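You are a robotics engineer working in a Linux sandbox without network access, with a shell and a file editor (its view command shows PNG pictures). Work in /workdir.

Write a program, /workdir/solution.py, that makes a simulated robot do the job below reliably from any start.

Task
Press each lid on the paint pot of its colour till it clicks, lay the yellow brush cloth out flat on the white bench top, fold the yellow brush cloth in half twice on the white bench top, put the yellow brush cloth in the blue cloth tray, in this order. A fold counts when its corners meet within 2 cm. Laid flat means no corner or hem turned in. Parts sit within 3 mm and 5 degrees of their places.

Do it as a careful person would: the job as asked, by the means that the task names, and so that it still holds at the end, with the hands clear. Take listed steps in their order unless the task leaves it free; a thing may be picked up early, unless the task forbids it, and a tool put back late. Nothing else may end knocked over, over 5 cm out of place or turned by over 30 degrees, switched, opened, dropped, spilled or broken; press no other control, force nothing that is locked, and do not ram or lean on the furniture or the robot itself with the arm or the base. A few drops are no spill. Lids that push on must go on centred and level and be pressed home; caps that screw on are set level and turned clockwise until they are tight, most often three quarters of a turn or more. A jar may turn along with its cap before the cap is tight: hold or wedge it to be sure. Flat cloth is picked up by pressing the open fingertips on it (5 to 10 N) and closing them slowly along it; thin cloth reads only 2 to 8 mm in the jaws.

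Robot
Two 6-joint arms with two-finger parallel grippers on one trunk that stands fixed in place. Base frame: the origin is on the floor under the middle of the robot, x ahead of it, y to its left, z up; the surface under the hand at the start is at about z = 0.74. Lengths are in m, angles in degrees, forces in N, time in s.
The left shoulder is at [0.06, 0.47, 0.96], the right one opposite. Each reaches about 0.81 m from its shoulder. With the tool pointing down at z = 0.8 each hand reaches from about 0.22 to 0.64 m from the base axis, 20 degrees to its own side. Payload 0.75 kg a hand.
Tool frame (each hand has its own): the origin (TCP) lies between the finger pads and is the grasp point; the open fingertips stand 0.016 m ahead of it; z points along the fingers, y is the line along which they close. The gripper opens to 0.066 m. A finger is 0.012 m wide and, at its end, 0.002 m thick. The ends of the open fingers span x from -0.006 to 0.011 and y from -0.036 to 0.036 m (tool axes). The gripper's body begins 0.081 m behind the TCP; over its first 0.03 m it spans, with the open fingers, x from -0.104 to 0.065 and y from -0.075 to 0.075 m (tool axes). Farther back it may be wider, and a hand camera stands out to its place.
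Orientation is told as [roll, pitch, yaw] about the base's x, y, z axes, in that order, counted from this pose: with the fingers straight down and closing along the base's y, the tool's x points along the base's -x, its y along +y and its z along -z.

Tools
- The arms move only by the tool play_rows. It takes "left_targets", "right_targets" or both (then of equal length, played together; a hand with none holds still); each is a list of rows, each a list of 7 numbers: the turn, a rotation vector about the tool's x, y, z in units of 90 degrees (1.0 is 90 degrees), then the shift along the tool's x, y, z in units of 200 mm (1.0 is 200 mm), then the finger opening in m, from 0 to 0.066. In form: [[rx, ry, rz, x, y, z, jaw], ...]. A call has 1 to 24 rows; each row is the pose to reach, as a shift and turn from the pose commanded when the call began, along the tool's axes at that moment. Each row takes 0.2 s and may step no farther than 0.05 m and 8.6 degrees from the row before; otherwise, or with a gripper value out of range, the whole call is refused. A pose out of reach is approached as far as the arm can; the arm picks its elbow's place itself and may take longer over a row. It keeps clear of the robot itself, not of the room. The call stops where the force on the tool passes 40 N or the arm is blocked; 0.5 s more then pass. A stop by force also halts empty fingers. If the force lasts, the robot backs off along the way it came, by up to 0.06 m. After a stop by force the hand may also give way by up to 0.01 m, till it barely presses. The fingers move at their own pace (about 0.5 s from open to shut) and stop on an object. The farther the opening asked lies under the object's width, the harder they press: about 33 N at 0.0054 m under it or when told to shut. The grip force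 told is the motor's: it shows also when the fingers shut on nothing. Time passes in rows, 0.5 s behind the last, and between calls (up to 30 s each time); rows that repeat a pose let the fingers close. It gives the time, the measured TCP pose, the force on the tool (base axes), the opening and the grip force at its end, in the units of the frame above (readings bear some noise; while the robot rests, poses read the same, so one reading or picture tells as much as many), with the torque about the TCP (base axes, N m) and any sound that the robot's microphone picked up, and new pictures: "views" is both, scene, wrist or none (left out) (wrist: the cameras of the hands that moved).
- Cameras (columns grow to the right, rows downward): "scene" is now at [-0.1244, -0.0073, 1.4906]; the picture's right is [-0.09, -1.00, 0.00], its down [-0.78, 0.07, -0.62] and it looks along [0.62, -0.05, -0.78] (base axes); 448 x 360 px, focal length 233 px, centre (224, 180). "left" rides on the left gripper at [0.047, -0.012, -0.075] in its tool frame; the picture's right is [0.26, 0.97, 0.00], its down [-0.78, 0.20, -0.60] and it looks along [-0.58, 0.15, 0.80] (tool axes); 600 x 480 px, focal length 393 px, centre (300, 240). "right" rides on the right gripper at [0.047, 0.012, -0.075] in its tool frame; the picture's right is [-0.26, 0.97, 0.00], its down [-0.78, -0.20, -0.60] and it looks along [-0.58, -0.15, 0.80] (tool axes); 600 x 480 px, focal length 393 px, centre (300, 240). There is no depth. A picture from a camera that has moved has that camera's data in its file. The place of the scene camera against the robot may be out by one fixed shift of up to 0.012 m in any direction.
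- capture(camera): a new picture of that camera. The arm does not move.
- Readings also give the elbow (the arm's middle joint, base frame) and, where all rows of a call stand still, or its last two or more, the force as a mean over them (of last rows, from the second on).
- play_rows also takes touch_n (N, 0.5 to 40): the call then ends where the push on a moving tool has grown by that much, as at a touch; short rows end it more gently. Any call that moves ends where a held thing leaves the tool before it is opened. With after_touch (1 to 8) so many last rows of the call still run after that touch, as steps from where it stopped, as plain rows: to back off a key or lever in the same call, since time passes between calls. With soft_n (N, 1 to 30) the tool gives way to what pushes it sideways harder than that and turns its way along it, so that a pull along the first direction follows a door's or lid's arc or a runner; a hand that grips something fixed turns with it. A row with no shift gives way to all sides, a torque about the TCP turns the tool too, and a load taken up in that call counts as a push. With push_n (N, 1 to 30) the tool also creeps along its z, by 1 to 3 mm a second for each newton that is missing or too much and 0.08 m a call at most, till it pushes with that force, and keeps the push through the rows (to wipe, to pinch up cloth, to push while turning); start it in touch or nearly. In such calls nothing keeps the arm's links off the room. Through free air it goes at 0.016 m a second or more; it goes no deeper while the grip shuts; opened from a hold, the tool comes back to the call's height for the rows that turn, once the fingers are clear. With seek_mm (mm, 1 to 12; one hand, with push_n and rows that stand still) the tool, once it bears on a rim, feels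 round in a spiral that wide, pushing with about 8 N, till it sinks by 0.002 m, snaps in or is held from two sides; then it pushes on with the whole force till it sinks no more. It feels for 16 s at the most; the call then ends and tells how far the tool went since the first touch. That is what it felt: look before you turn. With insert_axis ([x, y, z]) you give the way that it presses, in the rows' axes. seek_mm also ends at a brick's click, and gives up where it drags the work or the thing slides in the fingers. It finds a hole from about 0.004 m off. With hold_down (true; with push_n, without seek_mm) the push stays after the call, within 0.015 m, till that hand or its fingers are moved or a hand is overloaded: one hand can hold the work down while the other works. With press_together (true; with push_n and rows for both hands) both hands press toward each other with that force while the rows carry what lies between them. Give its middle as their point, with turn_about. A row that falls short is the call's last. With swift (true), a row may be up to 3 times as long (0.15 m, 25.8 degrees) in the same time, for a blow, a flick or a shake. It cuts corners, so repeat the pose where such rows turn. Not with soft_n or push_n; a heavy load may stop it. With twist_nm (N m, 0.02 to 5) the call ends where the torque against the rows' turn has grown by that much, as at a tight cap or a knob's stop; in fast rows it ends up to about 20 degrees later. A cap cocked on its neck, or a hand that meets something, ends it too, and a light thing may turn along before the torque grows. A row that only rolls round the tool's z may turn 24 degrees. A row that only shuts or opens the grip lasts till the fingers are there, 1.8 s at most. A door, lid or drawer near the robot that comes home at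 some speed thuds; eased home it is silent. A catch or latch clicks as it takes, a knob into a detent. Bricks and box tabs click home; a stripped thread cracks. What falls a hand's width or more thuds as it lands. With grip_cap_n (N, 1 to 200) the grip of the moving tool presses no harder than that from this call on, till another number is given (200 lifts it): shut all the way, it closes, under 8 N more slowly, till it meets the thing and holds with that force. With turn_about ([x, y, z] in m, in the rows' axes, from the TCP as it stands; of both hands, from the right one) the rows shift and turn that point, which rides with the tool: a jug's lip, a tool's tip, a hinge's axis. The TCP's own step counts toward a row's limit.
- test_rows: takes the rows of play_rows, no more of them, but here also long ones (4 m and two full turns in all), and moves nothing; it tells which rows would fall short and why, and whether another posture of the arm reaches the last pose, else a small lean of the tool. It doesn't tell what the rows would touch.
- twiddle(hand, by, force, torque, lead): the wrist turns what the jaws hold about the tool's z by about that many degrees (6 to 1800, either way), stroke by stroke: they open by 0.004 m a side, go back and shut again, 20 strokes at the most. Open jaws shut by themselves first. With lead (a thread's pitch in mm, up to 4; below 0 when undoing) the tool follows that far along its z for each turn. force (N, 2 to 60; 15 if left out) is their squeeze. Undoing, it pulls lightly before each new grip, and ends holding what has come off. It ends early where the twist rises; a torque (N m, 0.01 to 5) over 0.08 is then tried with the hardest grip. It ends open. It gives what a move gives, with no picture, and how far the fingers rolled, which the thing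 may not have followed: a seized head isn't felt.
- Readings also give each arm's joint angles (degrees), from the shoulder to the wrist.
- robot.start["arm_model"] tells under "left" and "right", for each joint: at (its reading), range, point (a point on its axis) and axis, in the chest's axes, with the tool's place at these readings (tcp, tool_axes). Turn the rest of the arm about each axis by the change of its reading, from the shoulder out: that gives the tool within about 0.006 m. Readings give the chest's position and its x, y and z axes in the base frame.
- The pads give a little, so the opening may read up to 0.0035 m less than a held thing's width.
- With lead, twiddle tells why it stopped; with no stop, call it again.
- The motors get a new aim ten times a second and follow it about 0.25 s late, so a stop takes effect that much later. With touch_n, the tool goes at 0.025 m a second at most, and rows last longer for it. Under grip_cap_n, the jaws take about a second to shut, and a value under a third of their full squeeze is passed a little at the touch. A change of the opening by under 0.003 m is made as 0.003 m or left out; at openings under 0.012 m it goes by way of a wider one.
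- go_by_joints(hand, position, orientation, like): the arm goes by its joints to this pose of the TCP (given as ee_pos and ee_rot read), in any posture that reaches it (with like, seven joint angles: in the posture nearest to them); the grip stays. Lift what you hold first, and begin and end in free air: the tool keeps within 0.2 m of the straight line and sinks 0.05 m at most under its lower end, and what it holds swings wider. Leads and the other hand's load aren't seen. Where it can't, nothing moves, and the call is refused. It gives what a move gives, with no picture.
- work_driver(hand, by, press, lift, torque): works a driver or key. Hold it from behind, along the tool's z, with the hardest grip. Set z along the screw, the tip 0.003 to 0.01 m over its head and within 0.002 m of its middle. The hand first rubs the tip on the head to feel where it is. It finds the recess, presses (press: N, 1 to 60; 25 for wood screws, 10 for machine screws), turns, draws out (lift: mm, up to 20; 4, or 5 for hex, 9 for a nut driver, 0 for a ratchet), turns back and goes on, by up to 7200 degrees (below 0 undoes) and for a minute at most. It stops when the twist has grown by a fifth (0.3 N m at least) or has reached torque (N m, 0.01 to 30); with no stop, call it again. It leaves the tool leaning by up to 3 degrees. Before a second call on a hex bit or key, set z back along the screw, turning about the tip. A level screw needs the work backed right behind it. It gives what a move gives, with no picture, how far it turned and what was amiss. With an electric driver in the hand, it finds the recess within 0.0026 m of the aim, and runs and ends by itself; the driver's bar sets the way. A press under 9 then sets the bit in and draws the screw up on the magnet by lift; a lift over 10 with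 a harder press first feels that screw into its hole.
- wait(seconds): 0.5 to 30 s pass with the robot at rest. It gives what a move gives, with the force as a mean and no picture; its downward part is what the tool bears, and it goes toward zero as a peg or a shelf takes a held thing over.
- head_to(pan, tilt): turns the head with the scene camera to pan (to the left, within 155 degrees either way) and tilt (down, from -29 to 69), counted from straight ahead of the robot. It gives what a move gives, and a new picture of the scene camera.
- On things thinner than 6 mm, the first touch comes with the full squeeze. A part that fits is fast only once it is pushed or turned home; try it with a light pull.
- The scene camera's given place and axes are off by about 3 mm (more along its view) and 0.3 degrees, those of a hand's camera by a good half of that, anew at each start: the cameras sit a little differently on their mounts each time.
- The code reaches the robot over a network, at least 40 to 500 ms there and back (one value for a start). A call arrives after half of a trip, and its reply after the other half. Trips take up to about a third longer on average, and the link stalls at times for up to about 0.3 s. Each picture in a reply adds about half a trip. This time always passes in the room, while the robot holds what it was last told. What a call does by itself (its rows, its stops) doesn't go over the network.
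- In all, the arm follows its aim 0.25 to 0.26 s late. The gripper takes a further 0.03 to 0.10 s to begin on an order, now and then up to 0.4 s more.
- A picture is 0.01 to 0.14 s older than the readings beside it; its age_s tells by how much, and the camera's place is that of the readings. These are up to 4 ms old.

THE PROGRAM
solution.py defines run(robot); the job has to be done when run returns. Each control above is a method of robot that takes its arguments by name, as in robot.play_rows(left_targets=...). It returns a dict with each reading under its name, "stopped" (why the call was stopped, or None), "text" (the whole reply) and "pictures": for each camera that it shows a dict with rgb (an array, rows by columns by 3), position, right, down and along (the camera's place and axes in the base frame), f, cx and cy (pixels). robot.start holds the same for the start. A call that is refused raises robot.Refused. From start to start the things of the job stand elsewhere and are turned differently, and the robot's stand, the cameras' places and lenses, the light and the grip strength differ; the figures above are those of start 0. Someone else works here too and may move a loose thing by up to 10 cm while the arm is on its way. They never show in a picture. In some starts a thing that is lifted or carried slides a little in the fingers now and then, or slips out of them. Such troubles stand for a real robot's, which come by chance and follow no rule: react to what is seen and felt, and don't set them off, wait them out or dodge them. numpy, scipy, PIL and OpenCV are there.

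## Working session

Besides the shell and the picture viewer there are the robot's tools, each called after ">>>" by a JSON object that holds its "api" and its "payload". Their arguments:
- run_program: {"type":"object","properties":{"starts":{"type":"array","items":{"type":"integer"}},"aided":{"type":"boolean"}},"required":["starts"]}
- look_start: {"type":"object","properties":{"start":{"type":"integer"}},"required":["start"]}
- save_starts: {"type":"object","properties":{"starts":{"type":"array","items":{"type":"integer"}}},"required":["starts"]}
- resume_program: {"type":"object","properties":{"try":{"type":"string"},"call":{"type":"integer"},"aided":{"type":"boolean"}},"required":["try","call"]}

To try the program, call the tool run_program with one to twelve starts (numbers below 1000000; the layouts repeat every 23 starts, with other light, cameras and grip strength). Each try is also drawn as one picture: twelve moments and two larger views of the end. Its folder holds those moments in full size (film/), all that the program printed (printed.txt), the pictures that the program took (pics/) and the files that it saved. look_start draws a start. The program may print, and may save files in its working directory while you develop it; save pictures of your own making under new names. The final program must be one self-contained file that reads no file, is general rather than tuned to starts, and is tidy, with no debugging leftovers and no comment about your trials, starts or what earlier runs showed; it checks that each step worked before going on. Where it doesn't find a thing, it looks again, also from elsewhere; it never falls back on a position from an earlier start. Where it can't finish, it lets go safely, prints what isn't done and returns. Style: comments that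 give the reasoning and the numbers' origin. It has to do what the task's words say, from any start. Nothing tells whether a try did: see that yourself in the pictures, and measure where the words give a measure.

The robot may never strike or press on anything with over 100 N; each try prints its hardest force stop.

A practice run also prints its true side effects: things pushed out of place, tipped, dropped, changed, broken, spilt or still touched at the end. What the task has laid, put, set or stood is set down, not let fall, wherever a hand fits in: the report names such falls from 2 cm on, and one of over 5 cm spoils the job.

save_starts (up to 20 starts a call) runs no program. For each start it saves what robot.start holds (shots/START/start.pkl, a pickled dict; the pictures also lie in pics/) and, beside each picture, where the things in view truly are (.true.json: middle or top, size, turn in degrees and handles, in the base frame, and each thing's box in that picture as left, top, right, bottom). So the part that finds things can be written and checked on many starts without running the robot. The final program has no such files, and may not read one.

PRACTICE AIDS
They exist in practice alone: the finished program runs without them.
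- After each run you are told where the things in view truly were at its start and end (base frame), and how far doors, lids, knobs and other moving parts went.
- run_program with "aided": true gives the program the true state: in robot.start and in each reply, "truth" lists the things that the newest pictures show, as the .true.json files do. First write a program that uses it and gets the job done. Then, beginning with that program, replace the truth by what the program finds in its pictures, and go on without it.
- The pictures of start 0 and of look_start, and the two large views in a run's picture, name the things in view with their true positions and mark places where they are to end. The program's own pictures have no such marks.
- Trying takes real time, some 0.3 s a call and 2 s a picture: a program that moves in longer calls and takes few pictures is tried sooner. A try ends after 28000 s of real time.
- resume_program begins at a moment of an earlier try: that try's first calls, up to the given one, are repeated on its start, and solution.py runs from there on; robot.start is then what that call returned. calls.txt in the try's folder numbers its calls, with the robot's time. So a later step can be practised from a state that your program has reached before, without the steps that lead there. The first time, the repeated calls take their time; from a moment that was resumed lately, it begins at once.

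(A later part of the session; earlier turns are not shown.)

View /workdir/dev/a.png

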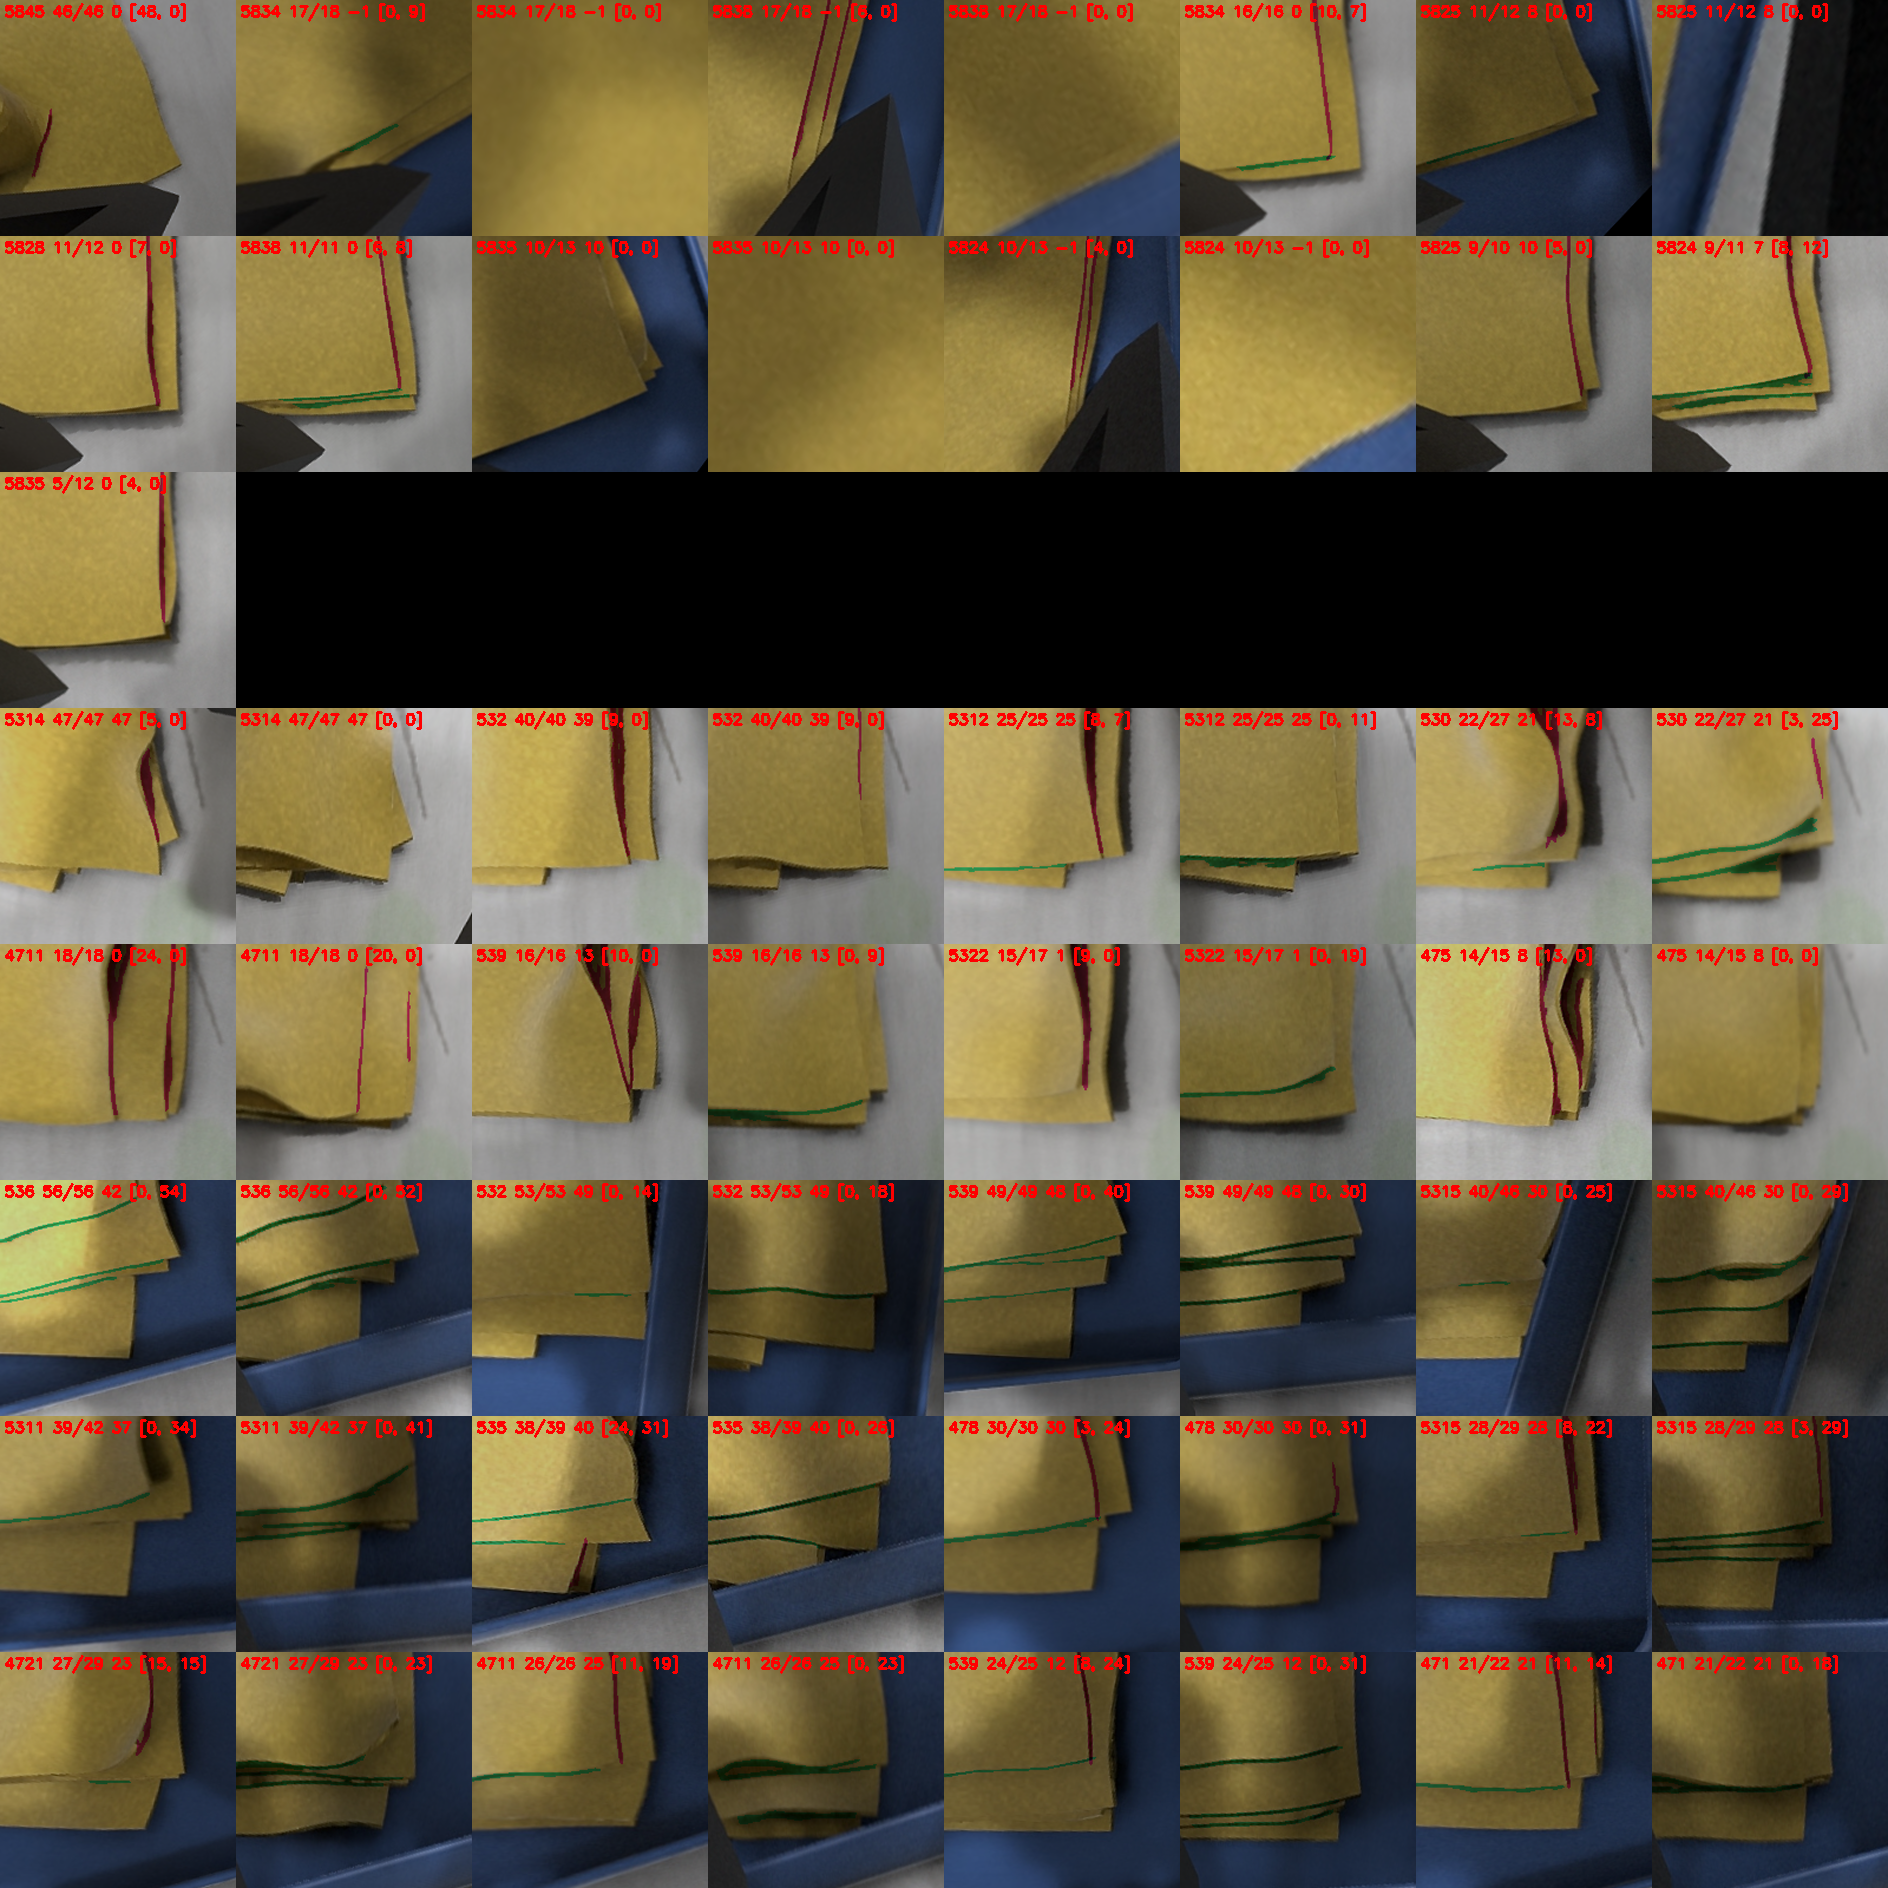

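```bash
cd /workdir && wc -l src/*.py && cat src/90_run.py && cat src/80_fold.py
```

```text
   200 src/00_head.py
   360 src/10_arm.py
   145 src/20_calib.py
   185 src/30_round.py
   208 src/40_lids.py
    94 src/50_see.py
    88 src/52_outline.py
   170 src/55_hold.py
   162 src/57_room.py
   222 src/60_unfold.py
   168 src/70_flat.py
   222 src/80_fold.py
    48 src/90_run.py
  2272 total


# ---------------------------------------------------------------- the job

STEPS = ("lids pressed on the pots", "cloth laid flat", "cloth folded twice", "cloth put in the tray")
TIME_LIMIT = 3000   # s; one go at the cloth takes about 400


def do_cloth(rig, room, done):
    """Whatever goes wrong with the cloth, the remedy is to spread it out afresh."""
    for attempt in itertools.count():
        layered = len(done) > 1
        del done[1:]
        try:
            room.clear(rig)
            outline = spread(rig, room, attempt, layered)
            done.append(STEPS[1])
            outline = fold_first(rig, outline, room.lane)
            check_fold(outline, (LONG / 2 - 0.002, SHORT + 0.002), 80)
            outline = fold_second(rig, turn_half_fold(rig, outline, room), room.lane)
            check_fold(outline, (SHORT / 2 + 0.002, LONG / 2), 400)
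            done.append(STEPS[2])
            put_in_tray(rig, turn_to_tray(rig, outline, room), room.tray)
            return done.append(STEPS[3])
        except Setback:
            if rig.reply["t"] > TIME_LIMIT or attempt == 20:
                raise
            put_down(rig, room.lane)


def run(robot):
    rig, room, done = Rig(robot), None, []
    try:
        calibrate(rig)
        lids, pots, pictures = uncover_pots(rig)
        close_pots(rig, lids, pots)
        done.append(STEPS[0])
        room = Room(pots, board_edge(rig, pictures))
        do_cloth(rig, room, done)
    except (Setback, robot.Refused) as trouble:
        print(f"Not done: {', '.join(STEPS[len(done):])} ({trouble}).")
    put_down(rig, room.lane if room else 0.0)
    if room:
        try:
            room.restore(rig)
        except (Setback, robot.Refused) as trouble:
            print(f"Not done: strip and tray slid back to their places ({trouble}).")
        put_down(rig, room.lane)


# ---------------------------------------------------------------- folding, and into the tray

FOLD_EDGE = 0.28   # x of the first fold
INSET = 0.02       # from a corner to the fingers; a longer end flops over
K_INSET = 0.035    # the same where all four corners meet, which should stay free of the fingers' crease
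PACKET_SPAN = np.hypot(LONG, SHORT) / 2   # the diagonal of the folded cloth
TOW = [0.045, 0.065, 0.04]
SWEEP_JAW = 0.036  # opening that frees a doubled edge
# For so many layers: how far inside the edge the inner fingertip lands, so that the cloth between the fingers
# doubles up cleanly; the force that pins them all; and the step up to that fingertip from the one on the bench.
PINS = {1: (0.042, 12.0, 0.0), 2: (0.045, 20.0, 0.0012), 4: (0.05, 16.0, 0.004)}


def take_edge(rig, edges, layers, lean=0):
    """At each of {arm: (point of an edge, way into the cloth)} one fingertip pins the cloth, and the other
    shoves the edge up against the first, from 12 mm outside it. That takes all layers, and a known length."""
    length, force, step = PINS[layers]
    for pin in length + np.array([0, -0.005, 0.004]):
        opening = pin + 0.012
        holds = {arm: grip_along(arm, point + (pin - opening / 2) * inward, inward, leans=range(lean, 45, 5))
                 for arm, (point, inward) in edges.items()}
        pinch(rig, holds, force, opening, {arm: inward for arm, (_, inward) in edges.items()}, step)
        # Jaws that stay wide on a single layer have jammed on cloth that lies across them, and would lose it.
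        if all(holding(arm, 0.001) and arm.width < (0.007 if layers == 1 else 0.017) for arm in edges):
            return pin
        rig.move({arm: [Way(position + step * UP, axes, opening)] for arm, (position, axes) in holds.items()}, speed=0.06)
    raise Setback("an edge escapes the fingers")


def between(arm, first, second, share):
    """The axes this share of the way from those of one pose to those of another."""
    numbers = (1 - share) * arm.as_numbers(*first, 0, 0) + share * arm.as_numbers(*second, 0, 0)
    return turn(numbers[3:6]) @ turn(numbers[6] * UP) @ FINGERS_DOWN


def lay_edge(rig, places, path):
    """Carry the held edge to {arm: (point, axes)}, by a path of (share of the way, height)."""
    ways = {}
    for arm, (point, axes) in places.items():
        start, end = arm.aimed, (on_bench(point, axes), axes)
        ways[arm] = [Way(at_height(start[0] + share * (end[0] - start[0]), end[0][2] + height),
                         between(arm, start, end, share)) for share, height in path]
    rig.move(ways, speed=0.08)
    rig.settle(*places, within=0.002)
    still_held(*places)


def rear_finger(arm, point, axes, way, height):
    """The waypoint that has the rear one of the opened fingertips `height` over `point`, slanted like a chisel."""
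    axes = arm.leaned_to_reach(point + (SWEEP_JAW / 2 + 0.01) * way, turn(np.radians(12) * np.cross(way, UP)) @ axes)
    if axes is None:
        raise Setback("the cloth is out of reach")
    forward = axes[:, 1] * np.sign(axes[:, 1] @ way)
    return Way(on_bench(point, axes) + SWEEP_JAW / 2 * forward + (height - 0.001) * UP, axes, SWEEP_JAW)


def roll_out(rig, places, way, layers):
    """Let go of a carried edge. It is curled back on itself, so the finger behind it stays low and rolls it out."""
    height = layers * LAYER + 0.003

    def sweep(*distances, **options):
        rig.move({arm: [rear_finger(arm, point + distance * way, axes, way, height) for distance in distances]
                  for arm, (point, axes) in places.items()}, speed=0.04, **options)
    sweep(0.0)
    rig.settle(*places)
    sweep(0.03, 0.05)
    rig.move({arm: [Way(arm.aimed[0] + 0.04 * UP)] for arm in places}, speed=0.08)


def iron(rig, places, way, layers):
    """The cloth keeps a crease, and a corner that was pinched stands up. So at each of {arm: (corner, axes)}
    the shut fingertips stroke along the side hem onto the corner, and press it flat."""
    ways = {}
    for arm, (corner, axes) in places.items():
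        path = [Way(on_bench(corner - back * way, axes) + (layers * LAYER + height) * UP, axes, 0.004)
                for back, height in ((0.042, 0.04), (0.042, 0.008), (0.025, 0.003), (0.011, 0.001), (0.011, -0.002))]
        ways[arm] = path + [Way(push=-5 * UP), Way(push=0 * UP), Way(path[-1].position + 0.05 * UP)]
    rig.move({arm: path[:1] for arm, path in ways.items()}, speed=0.1)
    rig.settle(*places)
    rig.move({arm: path[1:] for arm, path in ways.items()}, speed=0.04)


def far_corners(rig, lane):
    """With the near hem lifted, each hand sees the far corner of the other side past its shut fingers."""
    rig.wait()
    corners = {}
    for arm in rig.arms:
        guess = np.array([FOLD_EDGE + LONG / 2, lane + arm.sign * SHORT / 2, BENCH_Z])
        window = (abs(PLAN.everywhere() - guess) < 0.075).all(-1)
        points = spots(largest(cloth_plan([rig.look(rig.other(arm))], lead=0.2)[0] & window))
        if len(points) < 100:
            raise Setback("a corner isn't where it was")
        corners[arm] = tip_of(points, unit(AHEAD + arm.sign * LEFT))[0] + 0.003 * (AHEAD + arm.sign * LEFT)
    return corners


def take_hem(rig, outline, layers, insets):
    """Take the near edge by both ends. Returns the length that is doubled up, and the hands' stance."""
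    along = unit(outline.corner(-1, 1) - outline.corner(-1, -1))
    points = {arm: outline.corner(-1, arm.sign) - arm.sign * inset * along for arm, inset in zip(rig.arms, insets)}
    apart = norm(points[rig.left] - points[rig.right])
    lean = int(np.interp(apart, [0.12, 0.17, 0.2], [30, 20, 15]))   # keeps the hands' bodies 1 cm apart
    pin = take_edge(rig, {arm: (point, np.cross(along, UP)) for arm, point in points.items()}, layers, lean)
    return pin, apart, lean


def facing_along(stance, way):
    return turned(stance, turn(np.radians(bearing(way)) * UP))


def lay_hem(rig, middle, way, stance, path, layers, pin, insets):
    """Carry the held edge over, so that the fingers are on either side of `middle`, let go of it,
    and iron the corners that lie {arm: inset} beside the fingers."""
    places = {arm: (middle + offset, axes) for arm, (offset, axes) in facing_along(stance, way).items()}
    lay_edge(rig, places, path)
    roll_out(rig, places, way, layers)
    iron(rig, {arm: (places[arm][0] + pin * way + arm.sign * (inset - 0.004) * np.cross(UP, way), places[arm][1])
               for arm, inset in insets.items()}, way, layers)


def fold_first(rig, outline, lane):
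    """Fold the near end onto the far one. Returns the new outline."""
    pin, apart, lean = take_hem(rig, outline, 1, (INSET, INSET))
    # Lifting the hem this high draws the far one in to where the packet is to end.
    lead(rig, *(([FOLD_EDGE + ahead, lane, BENCH_Z + height], abreast(rig, apart, inward))
                for ahead, height, inward in ((0.005, 0.07, 15), (-0.005, 0.145, 20), (-0.007, 0.24, 28))), speed=0.08)
    corners = far_corners(rig, lane)
    far, way = (corners[rig.left] + corners[rig.right]) / 2, np.cross(unit(corners[rig.left] - corners[rig.right]), UP)
    # The hem goes over low, so that the fold forms behind its place and is rolled forward. One that
    # forms ahead of it stays there and leaves the top too long.
    lead(rig, (far - (LONG / 2 + 0.01) * way + 0.15 * UP, facing_along(abreast(rig, apart, 20), way)), speed=0.08)
    lay_hem(rig, far - (pin - 0.01) * way + 0.003 * np.cross(UP, way), way, abreast(rig, apart, lean),
            [(0.17, 0.12), (0.47, 0.098), (0.75, 0.058), (0.91, 0.025), (1, 0.007)], 2, pin, dict.fromkeys(rig.arms, INSET))
    return look_at_cloth(rig, lane)


def check_fold(outline, size, seams):
    """A top layer that is 2 cm too long or too short makes the packet 1 cm longer, and one that is turned back shows."""
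    excess = outline.size - size
    if excess.max() > 0.0065 or excess.min() < -0.01 or outline.seams() > seams:
        raise Setback("the corners of a fold don't meet")


def twirl(rig, stations):
    """Slide and turn the packet under the open fingertips of the right hand, through stations of (middle, angle)."""
    arm = rig.right
    park(rig, rig.left)
    for yaw in (0, -20, 90, -90):
        path = [next(grips(arm, middle, [yaw + angle]), None) for middle, angle in stations]
        if all(path):
            return drag(rig, {arm: path}, 6.0, OPEN)
    raise Setback("the cloth is out of reach")


def turn_half_fold(rig, outline, room):
    """Turn the packet to the right, which brings a short edge to the hands. It ends as far left as there is
    room and 3 degrees short of a quarter turn, for the left hand's reach. Returns the new outline."""
    stations = []
    for share, angle in zip(np.linspace(0, 1, 7), np.linspace(outline.yaw, -87, 7)):
        reach = abs(np.array([heading(angle), heading(angle + 90)]).T) @ outline.size / 2
        goal = np.array([NEAR_EDGE - 0.005 + reach[0], min(room.left - 0.012 + 0.008 * share, 0.095) - reach[1], BENCH_Z])
        stations.append((outline.middle + min(3 * share, 1) * (goal - outline.middle), angle))
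    twirl(rig, stations)
    return look_at_cloth(rig, room.lane)


def fold_second(rig, outline, lane):
    """Fold the near edge onto the far one once more, minding the right end, where the four corners meet."""
    pin, apart, lean = take_hem(rig, outline, 2, (0.022, K_INSET))
    along = unit(outline.corner(1, 1) - outline.corner(1, -1))
    way = np.cross(along, UP)
    middle = outline.corner(1, -1) + (K_INSET + apart / 2 + 0.003) * along - (pin + 0.005) * way
    lay_hem(rig, middle, way, abreast(rig, apart, lean),
            [(0.1, 0.045), (0.3, 0.085), (0.52, 0.1), (0.75, 0.08), (0.93, 0.045), (1, 0.012)], 4, pin, {rig.right: K_INSET})
    return look_at_cloth(rig, lane)


def turn_to_tray(rig, outline, room):
    """Turn the packet to lie like the tray, with its closed corner 3 cm before the tray's. Returns the new outline."""
    room.clear(rig)
    entry, way = room.tray.entry()
    goal = entry - (PACKET_SPAN / 2 + 0.03) * way
    angles = np.linspace(outline.yaw, room.tray.yaw + 90, 7)
    twirl(rig, [(outline.middle, outline.yaw), *((goal, angle) for angle in angles)])
    return look_at_cloth(rig, goal[1])


def put_in_tray(rig, outline, tray):
    """Tow the packet in along its diagonal, by the corner where its folds meet. All four layers hang together there,
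    and its edges cross the rim squarely. Held by a side, it buckles, catches on the rim or leaves a layer behind.
    Returns its outline in the tray."""
    arm, (entry, way) = rig.right, tray.entry()
    park(rig, rig.left)
    inward = unit(outline.middle - outline.meetings[outline.foremost(way)])
    pin = take_edge(rig, {arm: (outline.middle + ((outline.points - outline.middle) @ inward).min() * inward, inward)}, 4)
    axes = turn(np.radians(19) * np.cross(UP, way)) @ arm.aimed[1]   # the fingers trail, by 30 degrees in all
    end = tray.middle + (PACKET_SPAN / 2 - pin + 0.005) * way
    # Carried high, only the tail rubs over the rim.
    path = [(arm.aimed[0] + 0.02 * way, 0.03), (entry, TOW[0]), (entry + 0.08 * way, TOW[1]), (entry + 0.15 * way, TOW[1]),
            (end - 0.065 * way, TOW[2]), (end - 0.025 * way, 0.012), (end, -0.008)]
    rig.move({arm: [Way(at_height(point, TRAY_RIM + height), axes) for point, height in path]}, speed=0.12)
    still_held(arm)
    # The rear finger stays where it is as the jaws open.
    rig.move({arm: [Way(arm.aimed[0] + 0.008 * way, jaw=0.03), Way(arm.aimed[0] + 0.008 * way + 0.06 * UP)]}, speed=0.04)
    tray.look(rig)
    return Outline(joint_plan(tray.pictures, rig.look()), tray.pictures)


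def corner_views(rig, outline, way, level):
    """Close pictures of the packet's corner that points this way: from above, and from 27 degrees outside.
    Returns them, the corner, and the directions of its sides."""
    end, side = outline.foremost(way)
    corner, sides = at_height(outline.meetings[end, side], level + 2 * LAYER), (end * outline.ahead, side * outline.across)
    yaw, poses = bearing(-sum(sides)), []
    for lean in (-20, 5):   # the camera sees past the fingers what lies 22 degrees ahead of them
        axes, slant = tool_axes(yaw, lean, yaw), np.radians(lean + 22)
        camera = corner - 0.015 * sum(sides) + 0.17 * (np.cos(slant) * UP - np.sin(slant) * heading(yaw))
        poses.append((camera - axes @ [0.047, 0, -0.075 - TIP], axes))
    park(rig, rig.left)
    return look_from(rig, rig.right, poses), corner, sides
```

```bash
cd /workdir && cat dev/w6.py && cat dev/w2.py && cat dev/w1.py && cat build.sh
```

```text
from w2 import *
from w4 import frame
import sys
STEP=.0004
def near_corner(picture,corner,sides):
    reach=np.arange(-0.06,0.02,STEP)
    pixels=picture.pixels(corner+reach[:,None,None]*sides[0]+reach[:,None]*sides[1]).astype(np.float32)
    red,green,blue=cv2.remap(picture.tinted(),pixels,None,cv2.INTER_LINEAR).transpose(2,0,1)
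    free=shrink(cv2.remap(1-picture.hidden(),pixels,None,cv2.INTER_LINEAR)>.99,3)
    yellow=blur((np.minimum(red,green)-blue)/(np.maximum(red,green)+.03),1.2)
    cloth=ndimage.binary_fill_holes(grow(largest(shrink(yellow>.5*np.percentile(yellow,75),1)),1))
    return np.log(red+green+.05),cloth,free,np.dstack([red,green,blue])
def tips(cloth,free):
    circle=disc(7).astype(np.float32)
    share=np.where(cloth,cv2.filter2D((cloth|~free).astype(np.float32),-1,circle/circle.sum()),1)
    return np.argwhere((share==ndimage.minimum_filter(share,9))&(share<.41)&shrink(free,7))
def hem_depth(light,cloth,free,dbg):
    "lines run along axis 0; depth along axis 1"
    v=ndimage.gaussian_filter(light,(3,1.4),(0,2)); inner=shrink(cloth&free,5)
    noise=np.median(abs(v[inner])); lab,n=ndimage.label((v>max(K1*noise,K0))&inner,np.ones((3,3))); best=0
    edge=np.percentile([np.flatnonzero(r).max() for r in cloth[cloth.any(1)][-75:]],80)
    for k,(rows,cols) in enumerate(ndimage.find_objects(lab),1):
        if rows.stop-rows.start>LEN and cols.stop-cols.start<.6*(rows.stop-rows.start) and rows.stop>75:
            dbg|=lab==k; best=max(best,edge-np.flatnonzero(lab[rows.stop-2]==k).mean())
    return best*STEP
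K0,K1,LEN=.002,5,35
if __name__=='__main__':
  S=sorted(samples(*sys.argv[1].split(),kind=sys.argv[2]),key=lambda s:-s['d2']); ims=[];lab=[]
  for s in S:
    if s['d2']>60: continue
    c,w=frame(s); P=[p for p in s['P'] if p.side!='scene']
    if s['run'].startswith('058') and len(P)<2: continue
    L,M,Fr,im=near_corner(P[0],c,w); t=tips(M,Fr); sp=norm(t[:,None]-t).max()*STEP*1000 if len(t) else -1; out=[]
    for p in ([P[1]] if s['run'].startswith('058') else P[1:3]):
        L,M,Fr,im=near_corner(p,c,w); A=np.zeros(L.shape,bool); B=A.copy()
        d=hem_depth(L,M,Fr,A),hem_depth(L.T,M.T,Fr.T,B.T); out.append(np.round(np.array(d)*1000).astype(int).tolist())
        im=im*200; im[A]*=[1,.3,1]; im[B]*=[.3,1,1]
        ims.append(im); lab.append('%s %.0f/%.0f %.0f %s'%(s['run'][1:3]+s['run'][9:],s['d2'],s['d3'],sp,out[-1]))
    print('%.0f/%.0f'%(s['d2'],s['d3']),round(sp),*out,end='; ')
  a=int(sys.argv[3]); sheet(ims[a:a+40],'a',8,236,lab[a:a+40])
from util import *
def samples(*files,kind='.*'):
  for f in files:
    for s in pickle.load(open(f,'rb')):
        if not re.fullmatch(kind,s['kind']): continue
        A={k:Arm(k,s['start']) for k in('left','right')}
        for k,a in A.items(): a.error,a.white,a.fingers=s['arms'][k]
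        P=[]
        for q in s['pics']:
            p=Picture.__new__(Picture); p.__dict__.update(q); p.rgb=cv2.imdecode(q['png'],1); p.arm=A.get(q['side']); P.append(p)
        t=next((p.truth['yellow brush cloth'] for p in P[::-1] if 'yellow brush cloth' in p.truth),None)
        if t is None: continue
        o=np.array(t['own_corners']); s.update(P=P,own=o,d3=norm(o[:,None]-o).max()*1000,d2=norm((o[:,None]-o)[...,:2]).max()*1000,centre=np.array(t['centre'])); yield s
if __name__=='__main__':
  for s in sorted(samples('ver_047_053.pkl',kind='fold_second'),key=lambda s:s['d2']):
    P=s['P']; o=Outline(joint_plan(P[:2],P[2]),P[:2]); m=o.meetings; c=s['own']
    print(s['run'],'true %.0f/%.0f'%(s['d2'],s['d3']),'span %.0f %.0f'%tuple(np.ptp(c@np.array([o.ahead,o.across]).T,axis=0)*1000),'size',(o.size*1000).round(),'K-end width %.0f C-end %.0f  open len %.0f fold len %.0f'%tuple(1000*norm(m[a]-m[b]) for a,b in(((1,-1),(-1,-1)),((1,1),(-1,1)),((1,1),(1,-1)),((-1,1),(-1,-1)))),'gapK %.0f'%(o.gap(1,-1)*1000),'seams',o.seams())
# collect close-ups and looks of folded packets into one small pickle
from util import *
import sys,os
out=[]
for run in sys.argv[1:]:
  for f in sorted(glob.glob(f'/workdir/runs/{run}_start*/log.pkl')):
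    r=f.split('/')[-2]; d=pickle.load(open(f,'rb')); P=d['pics']
    for i,p in enumerate(P):
        t=p['tag'].split(':')[0]
        if t in('fold_second','turn_to_tray') and p['side']=='left': out.append(dict(run=r,kind=t,pics=P[i:i+3],arms=d['arms'],start={k:v for k,v in d['start'].items() if k not in('pictures','text','truth')}))
        if t.startswith('above'): out.append(dict(run=r,kind=t,pics=[q for q in P[i:i+3] if q['tag'][-4:]==t[-4:]],arms=d['arms'],start={k:v for k,v in d['start'].items() if k not in('pictures','text','truth')}))
    del d
pickle.dump(out,open('ver_%s.pkl'%'_'.join(sys.argv[1:]),'wb')); print(len(out))
#!/bin/bash
# build.sh final | build.sh dev/xN.py [more files]
cd /workdir
if [ "$1" = final ]; then cat src/*.py > solution.py; else cat src/*.py dev/proxy.py dev/state.py "$@" > solution.py; fi
cat src/*.py > dev/sol.py; python3 -m py_compile solution.py; (cd dev; python3 undef.py ../solution.py); date
```

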